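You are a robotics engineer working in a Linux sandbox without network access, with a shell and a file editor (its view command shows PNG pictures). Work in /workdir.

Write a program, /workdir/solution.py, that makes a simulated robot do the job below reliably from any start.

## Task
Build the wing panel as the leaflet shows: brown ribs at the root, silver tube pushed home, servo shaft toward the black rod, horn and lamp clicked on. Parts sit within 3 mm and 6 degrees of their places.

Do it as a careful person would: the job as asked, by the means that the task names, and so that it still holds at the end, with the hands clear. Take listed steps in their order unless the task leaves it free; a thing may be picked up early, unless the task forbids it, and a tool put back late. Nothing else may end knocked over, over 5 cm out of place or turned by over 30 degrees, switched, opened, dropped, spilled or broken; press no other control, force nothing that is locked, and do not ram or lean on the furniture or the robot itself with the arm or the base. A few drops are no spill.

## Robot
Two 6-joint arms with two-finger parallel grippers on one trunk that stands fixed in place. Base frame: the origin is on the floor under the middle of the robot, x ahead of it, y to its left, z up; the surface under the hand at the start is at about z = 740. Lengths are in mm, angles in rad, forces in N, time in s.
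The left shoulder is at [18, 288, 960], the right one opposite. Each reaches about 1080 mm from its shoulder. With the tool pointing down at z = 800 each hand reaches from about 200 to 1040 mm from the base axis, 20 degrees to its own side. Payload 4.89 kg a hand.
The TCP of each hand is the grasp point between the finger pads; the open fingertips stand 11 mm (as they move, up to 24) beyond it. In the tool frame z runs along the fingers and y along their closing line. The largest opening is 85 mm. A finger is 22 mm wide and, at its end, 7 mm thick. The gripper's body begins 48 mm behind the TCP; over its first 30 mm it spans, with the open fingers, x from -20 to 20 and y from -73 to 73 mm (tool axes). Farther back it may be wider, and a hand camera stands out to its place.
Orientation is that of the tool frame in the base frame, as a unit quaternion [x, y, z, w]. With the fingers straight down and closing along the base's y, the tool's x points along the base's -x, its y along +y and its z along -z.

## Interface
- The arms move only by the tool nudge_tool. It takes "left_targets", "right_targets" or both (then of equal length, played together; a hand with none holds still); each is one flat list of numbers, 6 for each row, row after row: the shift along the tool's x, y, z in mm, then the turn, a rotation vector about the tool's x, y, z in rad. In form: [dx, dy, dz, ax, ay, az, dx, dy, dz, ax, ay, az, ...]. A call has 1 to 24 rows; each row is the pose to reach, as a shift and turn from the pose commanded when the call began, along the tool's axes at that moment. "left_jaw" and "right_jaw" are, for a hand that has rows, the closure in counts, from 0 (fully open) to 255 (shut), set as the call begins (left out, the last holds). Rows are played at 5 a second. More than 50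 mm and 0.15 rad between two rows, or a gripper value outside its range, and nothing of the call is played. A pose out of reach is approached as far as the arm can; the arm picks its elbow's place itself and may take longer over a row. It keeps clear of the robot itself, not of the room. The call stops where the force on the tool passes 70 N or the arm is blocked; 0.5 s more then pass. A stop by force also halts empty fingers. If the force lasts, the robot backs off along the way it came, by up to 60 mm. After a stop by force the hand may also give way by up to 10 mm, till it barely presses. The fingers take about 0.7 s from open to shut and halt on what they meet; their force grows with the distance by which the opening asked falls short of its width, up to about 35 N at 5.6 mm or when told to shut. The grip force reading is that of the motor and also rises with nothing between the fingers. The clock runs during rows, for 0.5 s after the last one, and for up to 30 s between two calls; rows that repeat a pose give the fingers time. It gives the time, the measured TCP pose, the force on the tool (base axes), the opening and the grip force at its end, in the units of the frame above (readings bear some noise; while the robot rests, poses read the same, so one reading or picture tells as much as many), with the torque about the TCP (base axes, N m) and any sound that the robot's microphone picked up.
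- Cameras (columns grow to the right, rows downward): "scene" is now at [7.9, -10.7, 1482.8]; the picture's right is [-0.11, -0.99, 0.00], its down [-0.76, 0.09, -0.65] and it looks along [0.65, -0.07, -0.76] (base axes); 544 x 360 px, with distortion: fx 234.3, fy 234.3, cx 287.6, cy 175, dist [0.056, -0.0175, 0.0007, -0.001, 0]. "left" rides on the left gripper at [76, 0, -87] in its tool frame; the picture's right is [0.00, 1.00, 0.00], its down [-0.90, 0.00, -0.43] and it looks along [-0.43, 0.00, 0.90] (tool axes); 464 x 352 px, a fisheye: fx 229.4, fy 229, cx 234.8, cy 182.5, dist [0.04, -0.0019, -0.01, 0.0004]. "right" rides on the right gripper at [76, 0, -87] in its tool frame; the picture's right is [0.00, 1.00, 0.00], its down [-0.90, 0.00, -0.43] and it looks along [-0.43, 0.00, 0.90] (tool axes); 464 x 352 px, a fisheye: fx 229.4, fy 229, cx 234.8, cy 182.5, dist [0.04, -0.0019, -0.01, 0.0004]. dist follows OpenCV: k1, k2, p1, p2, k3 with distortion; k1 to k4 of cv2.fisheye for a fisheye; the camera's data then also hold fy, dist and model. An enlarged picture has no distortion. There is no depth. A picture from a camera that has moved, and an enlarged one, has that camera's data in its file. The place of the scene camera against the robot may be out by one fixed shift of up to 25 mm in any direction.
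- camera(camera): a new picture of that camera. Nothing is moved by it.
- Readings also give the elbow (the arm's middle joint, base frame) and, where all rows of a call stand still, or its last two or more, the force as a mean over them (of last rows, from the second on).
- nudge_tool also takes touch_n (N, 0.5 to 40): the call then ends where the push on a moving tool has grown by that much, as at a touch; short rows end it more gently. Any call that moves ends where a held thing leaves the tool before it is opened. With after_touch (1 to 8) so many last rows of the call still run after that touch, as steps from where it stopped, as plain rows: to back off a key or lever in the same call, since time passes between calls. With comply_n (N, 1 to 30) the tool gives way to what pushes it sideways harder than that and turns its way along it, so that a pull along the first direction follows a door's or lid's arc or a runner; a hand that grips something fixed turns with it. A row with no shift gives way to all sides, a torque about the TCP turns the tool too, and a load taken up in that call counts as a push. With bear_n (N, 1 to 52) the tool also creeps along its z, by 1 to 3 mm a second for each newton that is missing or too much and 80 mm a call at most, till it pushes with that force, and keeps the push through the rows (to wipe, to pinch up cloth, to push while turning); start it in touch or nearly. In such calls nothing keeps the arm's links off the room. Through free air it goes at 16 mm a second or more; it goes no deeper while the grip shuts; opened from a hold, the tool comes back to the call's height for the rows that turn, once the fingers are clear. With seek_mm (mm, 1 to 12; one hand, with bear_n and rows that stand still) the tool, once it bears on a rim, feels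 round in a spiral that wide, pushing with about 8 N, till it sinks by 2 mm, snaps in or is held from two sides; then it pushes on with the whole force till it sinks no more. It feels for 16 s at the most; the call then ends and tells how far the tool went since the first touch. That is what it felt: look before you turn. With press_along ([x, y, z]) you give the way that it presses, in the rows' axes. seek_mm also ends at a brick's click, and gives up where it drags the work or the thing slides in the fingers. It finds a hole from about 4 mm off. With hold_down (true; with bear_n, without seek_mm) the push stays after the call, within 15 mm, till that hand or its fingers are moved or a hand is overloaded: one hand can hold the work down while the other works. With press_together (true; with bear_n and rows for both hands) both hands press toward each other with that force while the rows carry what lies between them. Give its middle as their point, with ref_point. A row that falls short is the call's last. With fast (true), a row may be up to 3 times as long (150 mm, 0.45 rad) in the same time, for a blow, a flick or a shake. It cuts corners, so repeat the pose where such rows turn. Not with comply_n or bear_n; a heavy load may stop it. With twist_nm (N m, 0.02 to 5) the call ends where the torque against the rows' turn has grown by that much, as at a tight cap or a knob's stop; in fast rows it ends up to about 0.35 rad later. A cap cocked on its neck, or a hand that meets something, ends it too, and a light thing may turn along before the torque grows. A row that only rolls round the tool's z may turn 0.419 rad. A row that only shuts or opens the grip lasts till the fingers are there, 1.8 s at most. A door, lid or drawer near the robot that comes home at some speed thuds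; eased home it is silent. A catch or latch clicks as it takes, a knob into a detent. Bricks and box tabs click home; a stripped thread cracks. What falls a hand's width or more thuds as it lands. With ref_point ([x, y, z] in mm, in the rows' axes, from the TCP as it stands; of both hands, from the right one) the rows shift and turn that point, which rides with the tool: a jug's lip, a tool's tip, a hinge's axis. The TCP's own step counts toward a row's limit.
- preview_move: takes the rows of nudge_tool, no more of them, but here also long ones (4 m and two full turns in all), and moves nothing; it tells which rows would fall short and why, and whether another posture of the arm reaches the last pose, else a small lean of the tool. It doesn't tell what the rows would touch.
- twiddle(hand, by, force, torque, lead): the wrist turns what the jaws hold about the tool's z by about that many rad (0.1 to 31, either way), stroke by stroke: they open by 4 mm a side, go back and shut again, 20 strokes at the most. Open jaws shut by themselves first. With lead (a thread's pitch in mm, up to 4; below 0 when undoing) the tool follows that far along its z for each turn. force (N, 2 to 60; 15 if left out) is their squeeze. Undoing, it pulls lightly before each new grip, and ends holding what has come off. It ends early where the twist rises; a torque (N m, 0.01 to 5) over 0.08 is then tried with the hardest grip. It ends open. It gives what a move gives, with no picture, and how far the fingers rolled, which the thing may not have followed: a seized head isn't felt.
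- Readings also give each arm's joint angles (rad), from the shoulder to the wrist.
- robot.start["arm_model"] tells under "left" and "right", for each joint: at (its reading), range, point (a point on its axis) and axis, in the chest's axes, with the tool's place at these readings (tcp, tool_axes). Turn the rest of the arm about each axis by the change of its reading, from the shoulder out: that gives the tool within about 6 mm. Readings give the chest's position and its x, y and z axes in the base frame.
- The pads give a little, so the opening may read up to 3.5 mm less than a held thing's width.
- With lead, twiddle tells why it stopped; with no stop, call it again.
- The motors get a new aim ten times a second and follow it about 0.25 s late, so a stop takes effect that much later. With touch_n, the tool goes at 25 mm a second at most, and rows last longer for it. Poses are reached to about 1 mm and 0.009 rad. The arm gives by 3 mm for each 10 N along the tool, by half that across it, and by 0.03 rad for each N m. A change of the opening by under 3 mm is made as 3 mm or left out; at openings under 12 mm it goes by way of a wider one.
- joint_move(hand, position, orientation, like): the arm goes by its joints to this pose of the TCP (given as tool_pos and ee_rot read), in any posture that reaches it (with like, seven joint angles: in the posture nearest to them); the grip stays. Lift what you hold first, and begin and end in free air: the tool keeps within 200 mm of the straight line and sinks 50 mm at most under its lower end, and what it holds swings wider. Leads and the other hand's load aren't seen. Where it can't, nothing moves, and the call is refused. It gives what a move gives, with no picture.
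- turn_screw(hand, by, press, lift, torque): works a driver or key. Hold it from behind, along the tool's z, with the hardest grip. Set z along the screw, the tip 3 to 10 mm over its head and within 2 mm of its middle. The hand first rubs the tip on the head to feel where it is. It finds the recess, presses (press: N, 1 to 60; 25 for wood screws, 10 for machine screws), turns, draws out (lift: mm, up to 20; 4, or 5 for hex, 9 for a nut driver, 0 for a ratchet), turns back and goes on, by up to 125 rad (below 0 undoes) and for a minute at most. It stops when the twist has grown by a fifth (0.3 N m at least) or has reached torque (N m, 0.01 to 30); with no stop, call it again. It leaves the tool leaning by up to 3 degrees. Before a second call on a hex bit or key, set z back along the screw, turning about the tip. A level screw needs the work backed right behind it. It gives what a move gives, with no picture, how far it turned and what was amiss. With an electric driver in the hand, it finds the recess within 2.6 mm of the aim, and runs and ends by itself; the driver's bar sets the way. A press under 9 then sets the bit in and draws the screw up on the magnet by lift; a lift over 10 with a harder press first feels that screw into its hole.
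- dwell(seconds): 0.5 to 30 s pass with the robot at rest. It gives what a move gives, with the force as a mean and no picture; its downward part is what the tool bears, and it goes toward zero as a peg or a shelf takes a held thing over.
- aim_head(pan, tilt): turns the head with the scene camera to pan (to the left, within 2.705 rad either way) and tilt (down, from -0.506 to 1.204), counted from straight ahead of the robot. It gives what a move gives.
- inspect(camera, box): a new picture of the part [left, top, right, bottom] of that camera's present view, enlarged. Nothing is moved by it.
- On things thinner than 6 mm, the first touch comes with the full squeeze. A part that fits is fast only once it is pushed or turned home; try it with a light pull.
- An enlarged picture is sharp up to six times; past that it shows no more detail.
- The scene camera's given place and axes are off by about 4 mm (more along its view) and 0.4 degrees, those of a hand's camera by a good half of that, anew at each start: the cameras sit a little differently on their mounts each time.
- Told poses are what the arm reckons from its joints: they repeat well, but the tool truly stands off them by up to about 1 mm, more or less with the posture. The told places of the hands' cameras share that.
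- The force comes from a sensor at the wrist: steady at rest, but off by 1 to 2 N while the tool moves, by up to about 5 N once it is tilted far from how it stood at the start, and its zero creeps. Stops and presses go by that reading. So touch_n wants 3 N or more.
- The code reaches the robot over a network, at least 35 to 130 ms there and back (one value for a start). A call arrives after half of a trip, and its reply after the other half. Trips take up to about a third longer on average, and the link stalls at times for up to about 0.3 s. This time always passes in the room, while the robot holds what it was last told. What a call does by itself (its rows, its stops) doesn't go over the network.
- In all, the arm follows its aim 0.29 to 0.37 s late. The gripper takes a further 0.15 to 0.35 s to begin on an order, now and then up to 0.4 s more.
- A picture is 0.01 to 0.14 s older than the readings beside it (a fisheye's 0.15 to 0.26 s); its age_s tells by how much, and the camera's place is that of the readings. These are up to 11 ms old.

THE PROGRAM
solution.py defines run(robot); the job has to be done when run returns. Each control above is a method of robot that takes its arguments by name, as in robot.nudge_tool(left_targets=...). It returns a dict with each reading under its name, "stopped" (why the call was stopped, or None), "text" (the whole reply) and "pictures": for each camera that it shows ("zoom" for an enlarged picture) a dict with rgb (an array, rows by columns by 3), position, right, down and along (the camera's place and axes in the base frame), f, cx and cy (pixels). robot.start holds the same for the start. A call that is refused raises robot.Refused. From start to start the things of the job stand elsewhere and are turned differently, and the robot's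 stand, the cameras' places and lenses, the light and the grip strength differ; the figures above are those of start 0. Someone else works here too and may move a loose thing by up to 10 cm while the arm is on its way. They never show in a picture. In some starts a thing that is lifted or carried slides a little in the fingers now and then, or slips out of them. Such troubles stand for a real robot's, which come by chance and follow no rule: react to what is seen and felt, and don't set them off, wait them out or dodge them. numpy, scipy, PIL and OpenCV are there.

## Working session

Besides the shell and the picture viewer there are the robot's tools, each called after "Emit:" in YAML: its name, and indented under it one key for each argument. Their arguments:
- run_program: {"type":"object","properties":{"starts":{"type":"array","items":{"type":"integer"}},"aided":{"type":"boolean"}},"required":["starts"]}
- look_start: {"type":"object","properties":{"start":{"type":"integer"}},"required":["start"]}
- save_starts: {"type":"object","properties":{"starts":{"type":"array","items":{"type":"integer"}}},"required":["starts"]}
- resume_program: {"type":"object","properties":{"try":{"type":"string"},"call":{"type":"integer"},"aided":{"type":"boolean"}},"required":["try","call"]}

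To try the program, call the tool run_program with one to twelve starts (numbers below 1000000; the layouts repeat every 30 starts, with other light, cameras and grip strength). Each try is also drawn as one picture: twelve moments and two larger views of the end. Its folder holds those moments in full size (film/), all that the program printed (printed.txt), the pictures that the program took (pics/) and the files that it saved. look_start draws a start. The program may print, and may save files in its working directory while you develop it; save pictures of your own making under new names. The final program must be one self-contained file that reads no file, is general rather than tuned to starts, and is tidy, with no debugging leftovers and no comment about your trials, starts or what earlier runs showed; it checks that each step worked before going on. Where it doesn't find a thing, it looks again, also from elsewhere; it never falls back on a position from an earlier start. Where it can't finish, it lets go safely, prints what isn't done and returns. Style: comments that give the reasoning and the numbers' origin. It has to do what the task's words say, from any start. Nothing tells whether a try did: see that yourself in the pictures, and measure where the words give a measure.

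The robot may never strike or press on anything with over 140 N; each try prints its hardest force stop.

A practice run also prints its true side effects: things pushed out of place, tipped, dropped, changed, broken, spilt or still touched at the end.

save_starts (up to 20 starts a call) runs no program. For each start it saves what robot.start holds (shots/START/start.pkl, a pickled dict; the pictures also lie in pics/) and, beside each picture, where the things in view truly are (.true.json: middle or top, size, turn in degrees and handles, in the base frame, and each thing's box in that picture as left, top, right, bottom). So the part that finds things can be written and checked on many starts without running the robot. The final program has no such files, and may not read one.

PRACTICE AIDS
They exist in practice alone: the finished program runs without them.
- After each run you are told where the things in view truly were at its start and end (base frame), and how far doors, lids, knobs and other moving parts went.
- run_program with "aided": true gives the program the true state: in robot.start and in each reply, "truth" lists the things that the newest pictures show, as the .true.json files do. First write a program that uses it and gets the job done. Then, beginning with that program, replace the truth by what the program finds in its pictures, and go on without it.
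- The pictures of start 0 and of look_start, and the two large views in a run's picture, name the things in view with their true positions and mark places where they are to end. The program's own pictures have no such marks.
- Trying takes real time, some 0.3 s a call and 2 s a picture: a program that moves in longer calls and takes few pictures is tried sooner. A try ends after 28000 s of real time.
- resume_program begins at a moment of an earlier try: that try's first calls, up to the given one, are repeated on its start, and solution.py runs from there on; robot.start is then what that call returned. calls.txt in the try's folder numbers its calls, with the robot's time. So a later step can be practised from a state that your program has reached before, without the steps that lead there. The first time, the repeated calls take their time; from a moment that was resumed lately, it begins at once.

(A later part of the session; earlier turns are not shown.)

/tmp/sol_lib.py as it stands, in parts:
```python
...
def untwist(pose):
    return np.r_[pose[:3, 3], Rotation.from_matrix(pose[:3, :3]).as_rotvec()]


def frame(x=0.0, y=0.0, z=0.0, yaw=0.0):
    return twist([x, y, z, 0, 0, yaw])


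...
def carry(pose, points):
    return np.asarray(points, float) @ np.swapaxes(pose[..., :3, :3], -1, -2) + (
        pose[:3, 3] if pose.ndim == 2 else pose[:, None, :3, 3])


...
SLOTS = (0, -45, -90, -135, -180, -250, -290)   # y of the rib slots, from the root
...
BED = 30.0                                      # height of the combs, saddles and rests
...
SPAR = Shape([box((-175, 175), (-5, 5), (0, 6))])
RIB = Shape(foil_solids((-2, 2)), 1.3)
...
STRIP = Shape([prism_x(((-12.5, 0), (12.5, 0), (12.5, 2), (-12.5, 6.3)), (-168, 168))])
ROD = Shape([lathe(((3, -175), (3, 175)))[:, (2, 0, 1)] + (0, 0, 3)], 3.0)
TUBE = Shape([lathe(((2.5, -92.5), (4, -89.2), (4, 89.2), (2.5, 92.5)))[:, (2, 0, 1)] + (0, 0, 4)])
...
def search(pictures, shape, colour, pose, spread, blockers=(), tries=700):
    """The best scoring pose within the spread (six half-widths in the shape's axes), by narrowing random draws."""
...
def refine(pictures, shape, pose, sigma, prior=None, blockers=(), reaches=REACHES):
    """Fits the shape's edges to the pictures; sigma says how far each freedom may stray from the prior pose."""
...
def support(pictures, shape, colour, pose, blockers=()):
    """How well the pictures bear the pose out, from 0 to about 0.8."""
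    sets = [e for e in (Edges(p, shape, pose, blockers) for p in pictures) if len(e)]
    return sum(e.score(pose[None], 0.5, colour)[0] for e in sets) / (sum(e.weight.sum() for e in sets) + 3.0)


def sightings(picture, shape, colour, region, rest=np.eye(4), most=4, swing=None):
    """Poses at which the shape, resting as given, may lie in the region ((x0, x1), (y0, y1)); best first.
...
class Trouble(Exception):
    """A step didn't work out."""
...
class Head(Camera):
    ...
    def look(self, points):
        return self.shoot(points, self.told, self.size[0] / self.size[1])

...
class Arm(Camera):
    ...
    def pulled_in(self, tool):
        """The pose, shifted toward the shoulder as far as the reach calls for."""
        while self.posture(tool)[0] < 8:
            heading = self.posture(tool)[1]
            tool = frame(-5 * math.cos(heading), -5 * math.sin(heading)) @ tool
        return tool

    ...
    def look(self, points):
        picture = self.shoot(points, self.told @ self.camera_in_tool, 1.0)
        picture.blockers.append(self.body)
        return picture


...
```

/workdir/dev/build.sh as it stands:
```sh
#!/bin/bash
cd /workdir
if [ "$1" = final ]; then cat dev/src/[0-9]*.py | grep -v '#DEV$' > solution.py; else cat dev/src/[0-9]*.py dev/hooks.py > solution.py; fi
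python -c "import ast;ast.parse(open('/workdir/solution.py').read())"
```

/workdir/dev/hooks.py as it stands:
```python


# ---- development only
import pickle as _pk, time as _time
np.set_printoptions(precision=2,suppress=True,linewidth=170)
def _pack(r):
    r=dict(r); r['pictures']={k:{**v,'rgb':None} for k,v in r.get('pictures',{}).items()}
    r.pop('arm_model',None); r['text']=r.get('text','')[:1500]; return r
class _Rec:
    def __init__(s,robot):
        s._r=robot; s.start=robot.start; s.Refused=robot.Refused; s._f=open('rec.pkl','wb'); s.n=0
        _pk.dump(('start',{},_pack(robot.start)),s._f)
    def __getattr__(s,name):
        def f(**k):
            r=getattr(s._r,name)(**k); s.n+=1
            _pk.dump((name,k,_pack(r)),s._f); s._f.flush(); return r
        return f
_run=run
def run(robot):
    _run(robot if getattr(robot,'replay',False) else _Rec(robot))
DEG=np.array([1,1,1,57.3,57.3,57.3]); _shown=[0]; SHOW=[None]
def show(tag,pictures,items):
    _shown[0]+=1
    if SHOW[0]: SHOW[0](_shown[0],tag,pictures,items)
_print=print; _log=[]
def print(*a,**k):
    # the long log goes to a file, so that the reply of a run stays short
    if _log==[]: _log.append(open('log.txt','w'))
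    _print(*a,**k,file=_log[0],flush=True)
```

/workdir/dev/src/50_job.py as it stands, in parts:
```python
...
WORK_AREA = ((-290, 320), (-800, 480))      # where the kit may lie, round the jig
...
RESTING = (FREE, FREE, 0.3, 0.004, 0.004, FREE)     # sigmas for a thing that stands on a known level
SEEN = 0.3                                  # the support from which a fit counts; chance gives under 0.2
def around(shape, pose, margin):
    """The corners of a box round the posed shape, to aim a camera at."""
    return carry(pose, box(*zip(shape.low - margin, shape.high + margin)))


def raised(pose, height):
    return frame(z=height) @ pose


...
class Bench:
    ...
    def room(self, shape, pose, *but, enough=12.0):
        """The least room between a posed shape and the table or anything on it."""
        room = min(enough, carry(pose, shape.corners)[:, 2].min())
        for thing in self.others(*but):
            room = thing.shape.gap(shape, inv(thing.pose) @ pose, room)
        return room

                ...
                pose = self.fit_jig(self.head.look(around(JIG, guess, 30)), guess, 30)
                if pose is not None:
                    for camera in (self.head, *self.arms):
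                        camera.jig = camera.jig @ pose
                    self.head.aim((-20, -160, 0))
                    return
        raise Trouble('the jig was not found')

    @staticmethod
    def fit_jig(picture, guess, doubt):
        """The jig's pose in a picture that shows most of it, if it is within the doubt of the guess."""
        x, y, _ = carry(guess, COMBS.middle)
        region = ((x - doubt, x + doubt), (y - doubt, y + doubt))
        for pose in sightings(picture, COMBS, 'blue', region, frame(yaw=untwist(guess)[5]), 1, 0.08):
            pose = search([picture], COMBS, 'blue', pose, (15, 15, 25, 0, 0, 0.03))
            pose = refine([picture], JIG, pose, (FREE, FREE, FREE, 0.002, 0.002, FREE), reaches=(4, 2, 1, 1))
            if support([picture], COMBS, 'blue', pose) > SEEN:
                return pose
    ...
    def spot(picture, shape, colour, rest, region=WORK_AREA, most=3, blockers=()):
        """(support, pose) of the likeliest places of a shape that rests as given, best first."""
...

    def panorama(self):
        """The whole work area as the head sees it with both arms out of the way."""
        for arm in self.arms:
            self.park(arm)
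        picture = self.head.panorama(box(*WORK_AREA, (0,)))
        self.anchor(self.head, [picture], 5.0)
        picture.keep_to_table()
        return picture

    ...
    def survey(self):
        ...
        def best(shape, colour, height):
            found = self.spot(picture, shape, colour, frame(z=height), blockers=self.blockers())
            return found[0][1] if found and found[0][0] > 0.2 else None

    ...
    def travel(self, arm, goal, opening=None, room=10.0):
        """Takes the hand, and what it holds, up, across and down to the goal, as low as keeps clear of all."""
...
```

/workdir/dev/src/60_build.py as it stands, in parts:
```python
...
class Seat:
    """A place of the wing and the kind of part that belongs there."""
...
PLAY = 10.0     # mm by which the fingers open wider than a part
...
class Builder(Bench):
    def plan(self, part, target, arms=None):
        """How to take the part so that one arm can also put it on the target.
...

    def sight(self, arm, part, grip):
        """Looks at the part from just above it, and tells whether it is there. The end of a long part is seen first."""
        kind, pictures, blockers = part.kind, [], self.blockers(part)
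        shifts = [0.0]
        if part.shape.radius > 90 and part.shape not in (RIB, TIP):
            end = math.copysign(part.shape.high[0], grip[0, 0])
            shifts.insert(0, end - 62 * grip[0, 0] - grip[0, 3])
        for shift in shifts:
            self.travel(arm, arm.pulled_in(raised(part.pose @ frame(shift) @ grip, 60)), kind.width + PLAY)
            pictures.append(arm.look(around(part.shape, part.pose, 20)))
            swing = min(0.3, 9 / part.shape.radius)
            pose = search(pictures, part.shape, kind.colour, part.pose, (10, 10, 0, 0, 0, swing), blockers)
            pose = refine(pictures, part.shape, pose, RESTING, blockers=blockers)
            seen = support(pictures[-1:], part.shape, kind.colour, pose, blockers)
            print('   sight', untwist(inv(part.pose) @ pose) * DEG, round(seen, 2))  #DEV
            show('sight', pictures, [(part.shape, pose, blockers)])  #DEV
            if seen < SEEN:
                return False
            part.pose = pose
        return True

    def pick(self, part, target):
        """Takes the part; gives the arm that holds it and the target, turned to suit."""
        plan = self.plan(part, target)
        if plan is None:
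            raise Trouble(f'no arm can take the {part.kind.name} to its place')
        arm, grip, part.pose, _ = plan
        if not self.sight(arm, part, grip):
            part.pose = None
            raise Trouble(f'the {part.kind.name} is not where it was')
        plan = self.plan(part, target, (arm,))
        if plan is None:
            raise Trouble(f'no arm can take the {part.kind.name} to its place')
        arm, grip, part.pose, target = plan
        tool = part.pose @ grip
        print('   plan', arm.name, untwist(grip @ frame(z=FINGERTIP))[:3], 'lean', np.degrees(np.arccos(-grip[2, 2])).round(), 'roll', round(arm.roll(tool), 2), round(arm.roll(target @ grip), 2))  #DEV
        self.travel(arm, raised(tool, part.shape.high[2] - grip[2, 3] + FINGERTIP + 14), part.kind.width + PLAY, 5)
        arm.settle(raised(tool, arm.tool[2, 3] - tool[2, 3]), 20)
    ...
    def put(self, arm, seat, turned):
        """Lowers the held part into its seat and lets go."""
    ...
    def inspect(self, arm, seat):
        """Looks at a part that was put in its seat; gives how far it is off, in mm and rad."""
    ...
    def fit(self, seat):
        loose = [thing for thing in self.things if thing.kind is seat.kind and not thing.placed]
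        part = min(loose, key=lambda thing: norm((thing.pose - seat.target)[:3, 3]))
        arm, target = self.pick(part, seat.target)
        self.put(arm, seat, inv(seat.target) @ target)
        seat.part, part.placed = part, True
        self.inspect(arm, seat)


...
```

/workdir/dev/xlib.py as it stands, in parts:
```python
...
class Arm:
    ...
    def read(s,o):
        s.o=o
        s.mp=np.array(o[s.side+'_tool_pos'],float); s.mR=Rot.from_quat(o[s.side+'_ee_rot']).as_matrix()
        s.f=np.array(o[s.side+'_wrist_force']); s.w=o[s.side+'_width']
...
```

```bash
cd /workdir; python - <<'E'
p='dev/src/50_job.py'; s=open(p).read()
i=s.index('    @staticmethod\n    def spot'); j=s.index('    def panorama')
s=s[:i]+s[j:]
s=s.replace("found = self.spot(picture, shape, colour, frame(z=height), blockers=self.blockers())\n            return found[0][1] if found and found[0][0] > 0.2 else None",
"""fits = [recognise([picture], shape, colour, guess, self.blockers())
                    for guess in sightings(picture, shape, colour, WORK_AREA, frame(z=height), 3)]
            seen, pose = max(fits, key=lambda fit: fit[0], default=(0, None))
            return pose if seen > 0.2 else None""")
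s=s.replace('''def raised(pose, height):''','''def recognise(pictures, shape, colour, guess, blockers):
    """(support, pose) of a shape that rests about at the guess.

    A small outline tells little about the turn, a long one all but which end is which: each way is tried."""
    x, y, _ = carry(guess, shape.middle)
    ways, swing = (2, 9 / shape.radius) if shape.radius > 30 else (8, 0.4)
    fits = []
    for way in range(ways):
        pose = frame(x, y, 0, way * math.tau / ways) @ frame(-x, -y) @ guess
        pose = search(pictures, shape, colour, pose, (10, 10, 0, 0, 0, swing), blockers, 500)
        pose = refine(pictures, shape, pose, RESTING, blockers=blockers)
        fits.append((support(pictures, shape, colour, pose, blockers), pose))
    print('     ways', [round(float(f[0]), 2) for f in fits]) if pictures[0].rgb.shape[1] < 600 else 0  #DEV
    return max(fits, key=lambda fit: fit[0])


def raised(pose, height):''')
open(p,'w').write(s)
p='dev/src/60_build.py'; s=open(p).read()
i=s.index('    def sight'); j=s.index('    def pick')
s=s[:i]+'''    def sight(self, arm, part, grip):
        """Looks at the part from just above it, and tells whether it is there. Of a long part, an end is seen first."""
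        kind, pictures, blockers = part.kind, [], self.blockers(part)
        shifts = [0.0]
        if part.shape in (SPAR, STRIP, ROD, TUBE):
            shifts.insert(0, math.copysign(part.shape.high[0] - 35, grip[0, 0]) - grip[0, 3])
        for shift in shifts:
            self.travel(arm, arm.pulled_in(raised(part.pose @ frame(shift) @ grip, 60)), kind.width + PLAY)
            pictures.append(arm.look(around(part.shape, part.pose, 20)))
        _, pose = recognise(pictures, part.shape, kind.colour, part.pose, blockers)
        seen = min(support([picture], part.shape, kind.colour, pose, blockers) for picture in pictures)
        print('   sight', untwist(inv(part.pose) @ pose) * DEG, round(seen, 2))  #DEV
        show('sight', pictures, [(part.shape, pose, blockers)])  #DEV
        part.pose = pose if seen > SEEN else None
        return part.pose is not None

'''+s[j:]
s=s.replace('''            part.pose = None
            raise Trouble(f'the {part.kind.name} is not where it was')''','''            raise Trouble(f'the {part.kind.name} is not where it was')''')
s=s.replace('''        arm, target = self.pick(part, seat.target)
        self.put(arm, seat, inv(seat.target) @ target)
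        seat.part, part.placed = part, True
        self.inspect(arm, seat)
''','''        for stop in (*self.stopover(part, seat), seat):
            arm, target = self.pick(part, stop.target)
            self.put(arm, stop, inv(stop.target) @ target)
        seat.part, part.placed = part, True
        self.inspect(arm, seat)

    def stopover(self, part, seat):
        """Nothing if one arm reaches both part and seat; else a free place where one arm leaves it for the other."""
        if self.plan(part, seat.target):
            return []
        if part.shape is RIB:
            places = [frame(25, y, BED) for y in SLOTS[3:]]
        else:
            places = [frame(x, y, 0, yaw) for x in (-120, -180) for y in range(-450, 150, 50) for yaw in (0, 1.57)]
        start = part.pose
        for place in places:
            if self.room(part.shape, raised(place, 3), part) > 0 and self.plan(part, place):
                part.pose = place
                onward = self.plan(part, seat.target)
                part.pose = start
                if onward:
                    return [Seat(f'stopover of the {seat.name}', part.kind, place, 9.4 if part.shape is RIB else 2)]
        raise Trouble(f'the {part.kind.name} is out of reach')
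''')
open(p,'w').write(s)
E
dev/build.sh
```

```text
(no output)
```

Emit:
run_program:
  starts: [6]
  aided: true

```text
start 6: the program crashed; ended at 584 s after 488 calls; force stops 0; side effects: wg edge is still touched; picture: runs/014_start6/film.png
truly, at the start (base frame, mm): spruce spar middle [427.0, 116.0, 757.0], turned -89.0 degrees; spruce spar middle [461.0, 116.0, 757.0], turned -89.0 degrees; spruce spar middle [495.0, 117.0, 757.0], turned -89.0 degrees; plywood rib middle [670.0, -275.0, 759.0], turned -90.0 degrees; plywood rib middle [670.0, -185.0, 759.0], turned -90.0 degrees; plywood rib middle [670.0, -335.0, 759.0], turned -90.0 degrees; balsa rib middle [670.0, -155.0, 759.0], turned -90.0 degrees; balsa rib middle [670.0, -245.0, 759.0], turned -90.0 degrees; balsa rib middle [670.0, -305.0, 759.0], turned -90.0 degrees; balsa rib middle [670.0, -215.0, 759.0], turned -90.0 degrees; white wing tip middle [513.0, -250.0, 757.0], turned 148.0 degrees; carbon rod middle [649.0, 517.0, 757.0], turned -5.0 degrees; aluminium joiner tube middle [646.0, 481.0, 758.0], turned -5.0 degrees; trailing edge strip middle [653.0, 560.0, 756.0], turned -5.0 degrees; servo mount middle [662.0, 422.0, 747.0], turned 70.0 degrees; aileron servo middle [585.0, 361.0, 757.0], turned 81.0 degrees
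truly, at the end (base frame, mm): spruce spar middle [677.0, 101.0, 787.0], turned -90.0 degrees; spruce spar middle [618.0, 100.0, 795.0], turned -90.0 degrees; spruce spar middle [618.0, 101.0, 773.0], turned -90.0 degrees; plywood rib middle [642.0, 220.0, 784.0], turned -90.0 degrees; plywood rib middle [642.0, 265.0, 784.0], turned -90.0 degrees; plywood rib middle [643.0, 175.0, 784.0], turned -90.0 degrees; balsa rib middle [643.0, 130.0, 784.0], turned -90.0 degrees; balsa rib middle [642.0, 15.0, 784.0], turned -90.0 degrees; balsa rib middle [642.0, -25.0, 784.0], turned -90.0 degrees; balsa rib middle [643.0, 85.0, 784.0], turned -90.0 degrees; white wing tip middle [643.0, -72.0, 787.0], turned -90.0 degrees; carbon rod middle [649.0, 517.0, 757.0], turned -5.0 degrees; aluminium joiner tube middle [646.0, 481.0, 758.0], turned -5.0 degrees; trailing edge strip middle [740.0, 108.0, 784.0], turned 90.0 degrees; servo mount middle [662.0, 422.0, 747.0], turned 70.0 degrees; aileron servo middle [585.0, 361.0, 757.0], turned 81.0 degrees
Traceback (most recent call last):
  File "solution.py", line 1278, in run
    _run(robot if getattr(robot,'replay',False) else _Rec(robot))
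    ~~~~^^^^^^^^^^^^^^^^^^^^^^^^^^^^^^^^^^^^^^^^^^^^^^^^^^^^^^^^^
  File "solution.py", line 1256, in run
    builder.fit(seat)
    ~~~~~~~~~~~^^^^^^
  File "solution.py", line 1222, in fit
    self.put(arm, stop, inv(stop.target) @ target)
    ~~~~~~~~^^^^^^^^^^^^^^^^^^^^^^^^^^^^^^^^^^^^^^
  File "solution.py", line 1193, in put
    raise Trouble(f'the {seat.name} does not go home')
<run_path>.Trouble: the trailing edge does not go home
```

```bash
cd /workdir; wc -l dev/src/*; ls runs/014_start6; ls runs/014_start6/pics | wc -l; cut -c1-175 runs/014_start6/log.txt | sed 's/  */ /g; s/\[ /[/g; s/ \]/]/g' | awk 'NR<48 || /trailing/ {p=1} NR>=48 && !/trailing/ && !f {p=0} /^trailing/ {f=1} p||f||/placed|^[a-z]/'
```

```text
  133 dev/src/10_geometry.py
  131 dev/src/20_models.py
  252 dev/src/30_vision.py
  259 dev/src/40_robot.py
  213 dev/src/50_job.py
  270 dev/src/60_build.py
 1258 total
calls.txt
film
film.png
log.txt
pics
printed.txt
solution.py
226
- [0. 0. 0.]; - [189. -260. -9.]; - [52. -511. -0.]; balsa rib [52. -421. -0.]; brown rib [52. -451. -0.]; balsa rib [52. -481. -0.]; balsa rib [52. -511.
 ways [0.62, 0.63]
 sight [2.11 -0.05 -0.04 -0.26 -0.02 -179.93] 0.56
 plan left [51.5 0. 2.] lean 0.0 roll -1.11 -1.19
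 closed 9.9 miss [0.37 -0.12 -0.07 0.39 0.12 0.06] force [-0.1, -0.2, 0.4]
 held [-0.72 0.28 0.52 0.04 -0.43 -0.17] 0.65 [np.float64(0.7), np.float64(0.61)] jig [619.1 264.75 739.31 0.05 -0.07 -0.06]
 held [0.05 0.07 -0.07 0.06 0.03 -0.05] 0.65 [np.float64(0.71), np.float64(0.61)] jig [619.08 264.66 739.24 0.05 -0.07 -0.06]
 at entry [0.14 -0.09 9.86 0.03 -0.24 0.24] [-0.4, -0.5, 0.1]
 feel False [0.17 -0.26 0.52 -0.05 0.17 0.16] [-1.3, 0.3, 4.3]
 placed [-0.19 0.09 0.3 -0.08 0.04 0.11] 0.65
rib 1 call <function Robot.__getattr__.<locals>.call at 0x7fcca9d5f740> t 112.6
 ways [0.55, 0.5]
 sight [-0.08 -0.02 0.12 0.06 -0.03 -0.02] 0.55
 plan right [0. 0. 10.] lean 0.0 roll -0.16 -0.72
 closed 4.1 miss [0.06 0.24 0.16 0.07 -0.18 -0.] force [-1.0, -0.3, 0.1]
 held [-0.06 0.14 0.08 -0.01 -0.3 -0.04] 0.51 [np.float64(0.53), np.float64(0.48)] jig [617.78 265.17 738.49 0.11 0.06 -0.09]
 at entry [0.6 -0.47 12.89 0.11 -0.07 -0.07] [-1.2, 0.6, -0.2]
 feel True [-0.42 0.51 0.29 0.11 -0.18 -0.07] [-0.8, 0.0, 1.5]
 placed [-0.64 0.29 0.36 -0.09 0.04 -0.05] 0.61
rib 2 call <function Robot.__getattr__.<locals>.call at 0x7fccc1903c40> t 153.7
 ways [0.64, 0.51]
 sight [0.67 -0.61 0.11 0.01 -0.01 0.08] 0.64
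 plan right [0. 0. 10.] lean 0.0 roll -0.02 -0.68
 closed 4.1 miss [-0.15 -0.19 0. -0.1 -0.09 -0.03] force [-0.7, 0.4, -0.2]
 held [0.16 -0.08 -0.57 0.01 -1.44 -0.09] 0.48 [np.float64(0.52), np.float64(0.43)] jig [618.03 265.13 738.91 0.11 0.06 -0.09]
 held [-0.01 0.05 -0.35 0.01 0.2 0.01] 0.49 [np.float64(0.53), np.float64(0.44)] jig [618.13 265.21 738.8 0.11 0.06 -0.09]
 at entry [0.62 -0.03 12.42 0.36 0.15 0.01] [-0.3, 0.7, -0.8]
 feel True [-0. 0.07 1.42 -0.1 0.04 0.01] [-0.3, 0.2, 0.4]
 placed [0.14 0.23 0.42 -0.11 -0.11 0.02] 0.48
rib 3 call <function Robot.__getattr__.<locals>.call at 0x7fccc1903c40> t 195.3
 ways [0.55, 0.51]
 sight [0.41 -0.5 0.15 0.07 -0.03 0.06] 0.55
 plan right [0. 0. 10.] lean 0.0 roll 0.08 -0.64
 closed 4.1 miss [0.21 0. -0.42 0.3 0.05 -0.14] force [-0.5, 0.9, 0.3]
 held [-0.34 0.02 0.42 0.02 0.69 -0.08] 0.45 [np.float64(0.49), np.float64(0.4)] jig [618.12 265.06 739.14 0.11 0.06 -0.07]
 at entry [-0.05 0.34 12.36 0.03 0.23 -0.01] [-0.5, 0.5, 0.5]
 feel False [0.13 0.08 -0.03 0.14 0.11 0.11] [0.0, -1.0, 3.6]
 placed [0.31 0.25 0.6 0.05 -0.04 0.07] 0.47
rib 4 call <function Robot.__getattr__.<locals>.call at 0x7fccc1903c40> t 228.3
 ways [0.59, 0.53]
 sight [-0.08 -0.56 0.12 0.09 -0. 0.03] 0.59
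 plan right [0. 0. 10.] lean 0.0 roll -0.21 -0.59
 closed 4.1 miss [-0.05 -0.02 -0.29 0.2 0.26 0.2] force [-0.9, 0.4, 0.8]
 held [-1. 0.2 0.39 0.06 1.64 -0.1] 0.56 [np.float64(0.56), np.float64(0.55)] jig [617.96 265.1 739.15 0.11 0.06 -0.09]
 held [0.26 0. 0.17 0. -0.45 0.05] 0.56 [np.float64(0.56), np.float64(0.54)] jig [618.04 265.16 739.02 0.11 0.06 -0.08]
 at entry [-0.39 0.5 12.22 -0.16 -0.05 -0.32] [0.4, 0.5, -0.2]
 feel True [-0.48 0.11 0.53 0.4 0.3 0.15] [-0.2, 0.1, 0.5]
 placed [-0.17 0.29 0.75 0.17 0.04 0.11] 0.61
rib 5 call <function Robot.__getattr__.<locals>.call at 0x7fccc1903c40> t 264.8
 placed [0.29 -0.23 0.8 -0.04 0.01 0.03] 0.62
rib 6 call <function Robot.__getattr__.<locals>.call at 0x7fccc1903c40> t 299.0
 placed [-0.34 0.01 0.38 0.01 0.15 -0.12] 0.58
rib 7 call <function Robot.__getattr__.<locals>.call at 0x7fccc1903c40> t 333.0
 placed [0. 0.11 0.66 -0.33 0.04 -0.02] 0.71
wing tip call <function Robot.__getattr__.<locals>.call at 0x7fccc1903c40> t 366.6
 placed [0.02 -0.07 -0.21 -0.2 0.24 0.34] 0.54
front top spar call <function Robot.__getattr__.<locals>.call at 0x7fccc1903c40> t 404.3
 placed [-0.58 -0.35 0.29 -0.22 0.04 0.09] 0.74
rear top spar call <function Robot.__getattr__.<locals>.call at 0x7fccc1903c40> t 461.0
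 placed [-0.44 -0.42 0.34 0.85 0.06 -0.07] 0.7
trailing edge call <function Robot.__getattr__.<locals>.call at 0x7fccc1903c40> t 501.1
 ways [0.69, 0.69]
 sight [-0.31 -0.4 0.01 -0.02 -0.15 -179.88] 0.6
 plan left [-44.5 0. -2.] lean 0.0 roll -0.5 1.76
 closed 25.2 miss [0.1 -0.36 0.13 -0.1 0.3 -0.18] force [-0.8, -0.6, -0.1]
 held [2.11 -0. 0.87 -0.05 -0.42 -0.27] 0.51 [np.float64(0.72), np.float64(0.43)] jig [618.56 265.61 739.06 0.05 -0.07 -0.08]
 held [-0.28 0.02 0.94 -0.34 0.33 -0.03] 0.51 [np.float64(0.73), np.float64(0.43)] jig [618.55 265.64 739.17 0.05 -0.07 -0.08]
 held [0.02 -0.22 0.37 -0.31 -0.03 0.04] 0.5 [np.float64(0.74), np.float64(0.43)] jig [618.41 265.75 739.06 0.05 -0.07 -0.05]
 at entry [0.3 0.71 10.52 -0.21 0.22 0.2] [-0.1, -0.1, -0.6]
 feel True [0.62 -0.54 2.29 0.44 -0.1 0.11] [0.7, 0.0, 1.5]
 held [0.32 0.16 -0.08 -0.29 0.13 0.06] 0.51 [np.float64(0.73), np.float64(0.43)] jig [618.5 265.4 738.98 0.05 -0.07 -0.08]
 at entry [-0.47 -0.31 9.89 0.15 0.03 0.28] [-0.2, -0.4, -0.4]
 feel True [-0.67 0.31 2.18 0.15 0.03 0.2] [-0.1, -0.3, 1.2]
 held [0.21 0.05 0.13 -0.28 -0.08 -0.05] 0.5 [np.float64(0.71), np.float64(0.43)] jig [618.67 265.38 739.01 0.05 -0.07 -0.05]
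 at entry [-0.72 -0.21 9.28 0.36 -0.04 -0.36] [-0.4, -0.7, -0.2]
 feel True [-0.1 -0.2 1.98 0.11 0.2 -0.36] [0.1, -0.3, -0.1]
 held [-0.61 -0.17 0.14 -0.2 -0.11 0.08] 0.49 [np.float64(0.73), np.float64(0.42)] jig [618.5 265.58 739.01 0.05 -0.07 -0.05]
 at entry [0.44 -1.12 9.3 -0. 0.49 -0.12] [-0.4, -0.5, -0.2]
 feel True [-0.11 -0.17 2.02 0.08 0.09 -0.2] [-0.5, 0.4, 0.4]
```

```bash
cd /workdir && wc -l dev/src/*.py dev/*.py && cat dev/build.sh dev/hooks.py && cat dev/src/10_geometry.py
```

```text
  133 dev/src/10_geometry.py
  131 dev/src/20_models.py
  252 dev/src/30_vision.py
  259 dev/src/40_robot.py
  213 dev/src/50_job.py
  270 dev/src/60_build.py
   70 dev/dbg.py
   29 dev/hooks.py
   31 dev/m_jig.py
   27 dev/m_parts.py
   36 dev/m_parts2.py
   36 dev/m_parts3.py
   18 dev/mont.py
   34 dev/parfit.py
  105 dev/v1.py
   92 dev/xlib.py
 1736 total
#!/bin/bash
cd /workdir
if [ "$1" = final ]; then cat dev/src/[0-9]*.py | grep -v '#DEV$' > solution.py; else cat dev/src/[0-9]*.py dev/hooks.py > solution.py; fi
python -c "import ast;ast.parse(open('/workdir/solution.py').read())"


# ---- development only
import pickle as _pk, time as _time
np.set_printoptions(precision=2,suppress=True,linewidth=170)
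def _pack(r):
    r=dict(r); r['pictures']={k:{**v,'rgb':None} for k,v in r.get('pictures',{}).items()}
    r.pop('arm_model',None); r['text']=r.get('text','')[:1500]; return r
class _Rec:
    def __init__(s,robot):
        s._r=robot; s.start=robot.start; s.Refused=robot.Refused; s._f=open('rec.pkl','wb'); s.n=0
        _pk.dump(('start',{},_pack(robot.start)),s._f)
    def __getattr__(s,name):
        def f(**k):
            r=getattr(s._r,name)(**k); s.n+=1
            _pk.dump((name,k,_pack(r)),s._f); s._f.flush(); return r
        return f
_run=run
def run(robot):
    _run(robot if getattr(robot,'replay',False) else _Rec(robot))
DEG=np.array([1,1,1,57.3,57.3,57.3]); _shown=[0]; SHOW=[None]
def show(tag,pictures,items):
    _shown[0]+=1
    if SHOW[0]: SHOW[0](_shown[0],tag,pictures,items)
_print=print; _log=[]
def print(*a,**k):
    # the long log goes to a file, so that the reply of a run stays short
    if _log==[]: _log.append(open('log.txt','w'))
    _print(*a,**k,file=_log[0],flush=True)
"""Builds the wing panel on its jig, in the order of the leaflet.

Every thing is a small model made of convex solids, whose edges are fitted to the cameras' pictures.
Places are given in the jig's frame: the origin is on the table, under the crossing of the root rib and
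the main spar; x runs to the trailing edge, y from tip to root, z up. Lengths are in mm, angles in rad.
"""
import math
from dataclasses import dataclass
from functools import lru_cache
from itertools import product

import cv2
import numpy as np
from numpy.linalg import inv, norm
from scipy.optimize import least_squares
from scipy.spatial import ConvexHull
from scipy.spatial.transform import Rotation

# ---------------------------------------------------------------------------------------------- geometry

UP = np.array([0.0, 0.0, 1.0])


def twist(v):
    """The pose (or poses) given by a shift and a rotation vector, six numbers each."""
    v = np.asarray(v, float)
    pose = np.zeros(v.shape[:-1] + (4, 4))
    pose[..., :3, :3] = Rotation.from_rotvec(v[..., 3:]).as_matrix()
    pose[..., :3, 3] = v[..., :3]
    pose[..., 3, 3] = 1
    return pose


def untwist(pose):
    return np.r_[pose[:3, 3], Rotation.from_matrix(pose[:3, :3]).as_rotvec()]


def frame(x=0.0, y=0.0, z=0.0, yaw=0.0):
    return twist([x, y, z, 0, 0, yaw])


def turn(x=0.0, y=0.0, z=0.0):
    return twist([0, 0, 0, x, y, z])


def carry(pose, points):
    return np.asarray(points, float) @ np.swapaxes(pose[..., :3, :3], -1, -2) + (
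        pose[:3, 3] if pose.ndim == 2 else pose[:, None, :3, 3])


def unit(v):
    return v / (norm(v, axis=-1, keepdims=True) + 1e-12)


def wrap(angle):
    return (angle + math.pi) % math.tau - math.pi


def box(xs, ys, zs):
    return np.array([(x, y, z) for x in xs for y in ys for z in zs], float)


def prism_x(outline, xs):
    return np.array([(x, y, z) for x in xs for y, z in outline], float)


def prism_y(outline, ys):
    return np.array([(x, y, z) for y in ys for x, z in outline], float)


def lathe(rings, x=0.0, y=0.0, sides=24):
    """A solid of revolution about an upright axis; rings are (radius, height)."""
    a = np.arange(sides) * math.tau / sides
    return np.vstack([np.c_[x + r * np.cos(a), y + r * np.sin(a), np.full(sides, z)] for r, z in rings])


class Shape:
    """A union of convex solids, each given by its corners, with sample points along its outer edges."""

    def __init__(self, solids, spacing=2.0):
        self.solids = solids
        self.corners = np.vstack(solids)
        self.planes = []
        rows = []
        for corners in solids:
            hull = ConvexHull(corners)
            normals = hull.equations[:, :3]
            self.planes.append(np.unique(hull.equations.round(5), axis=0))
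            for a, others in enumerate(hull.neighbors):
                for k, b in enumerate(others):
                    if b > a and normals[a] @ normals[b] < 0.9999:
                        p, q = corners[np.delete(hull.simplices[a], k)]
                        length = norm(q - p)
                        count = max(1, int(length / spacing))
                        # Short edges weigh more per mm: they alone fix a long part lengthwise.
                        weight = length / count / math.sqrt(max(length, 6.0))
                        rows += [np.r_[p + t * (q - p), (q - p) / length, normals[a], normals[b], weight]
                                 for t in (np.arange(count) + 0.5) / count]
        rows = np.array(rows)
        points, a, b = rows[:, :3], rows[:, 6:9], rows[:, 9:12]
        # An edge is a mere seam where one of its faces runs on into another solid.
        seam = (self.distance(points + 0.1 * a - 0.03 * b) < 0) | (self.distance(points + 0.1 * b - 0.03 * a) < 0)
        self.points, self.along, self.face_a, self.face_b = np.hsplit(rows[~seam, :12], 4)
        self.weight = rows[~seam, 12]
        self.low, self.high = self.corners.min(0), self.corners.max(0)
        self.middle = (self.low + self.high) / 2
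        self.radius = norm(self.corners - self.middle, axis=1).max()

    def distance(self, points):
        """A lower bound on each point's distance from the shape; below zero inside it."""
        return np.min([(points @ p[:, :3].T + p[:, 3]).max(1) for p in self.planes], axis=0)

    def gap(self, other, pose, enough):
        """The room between this shape and another one that has that pose in its frame, up to enough."""
        room = enough
        if norm(carry(pose, other.middle) - self.middle) < self.radius + other.radius + enough:
            for shape, points in ((self, carry(pose, other.points)), (other, carry(inv(pose), self.points))):
                points = points[((points > shape.low - room) & (points < shape.high + room)).all(1)]
                if len(points):
                    room = min(room, shape.distance(points).min())
        return room

    def hides(self, points, eye, margin):
        """Which points the shape, grown by the margin, hides from the eye."""
        hidden = np.zeros(len(points), bool)
        for p in self.planes:
            near = points @ p[:, :3].T + p[:, 3] - margin
            far = p[:, :3] @ eye + p[:, 3] - margin
            cut = near / np.where(near == far, 1e-9, near - far)
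            enter = np.where(near > 0, np.where(far > 0, 2, cut), 0).max(1)
            leave = np.where((near <= 0) & (far > 0), cut, 1).min(1)
            hidden |= enter < leave
        return hidden
```

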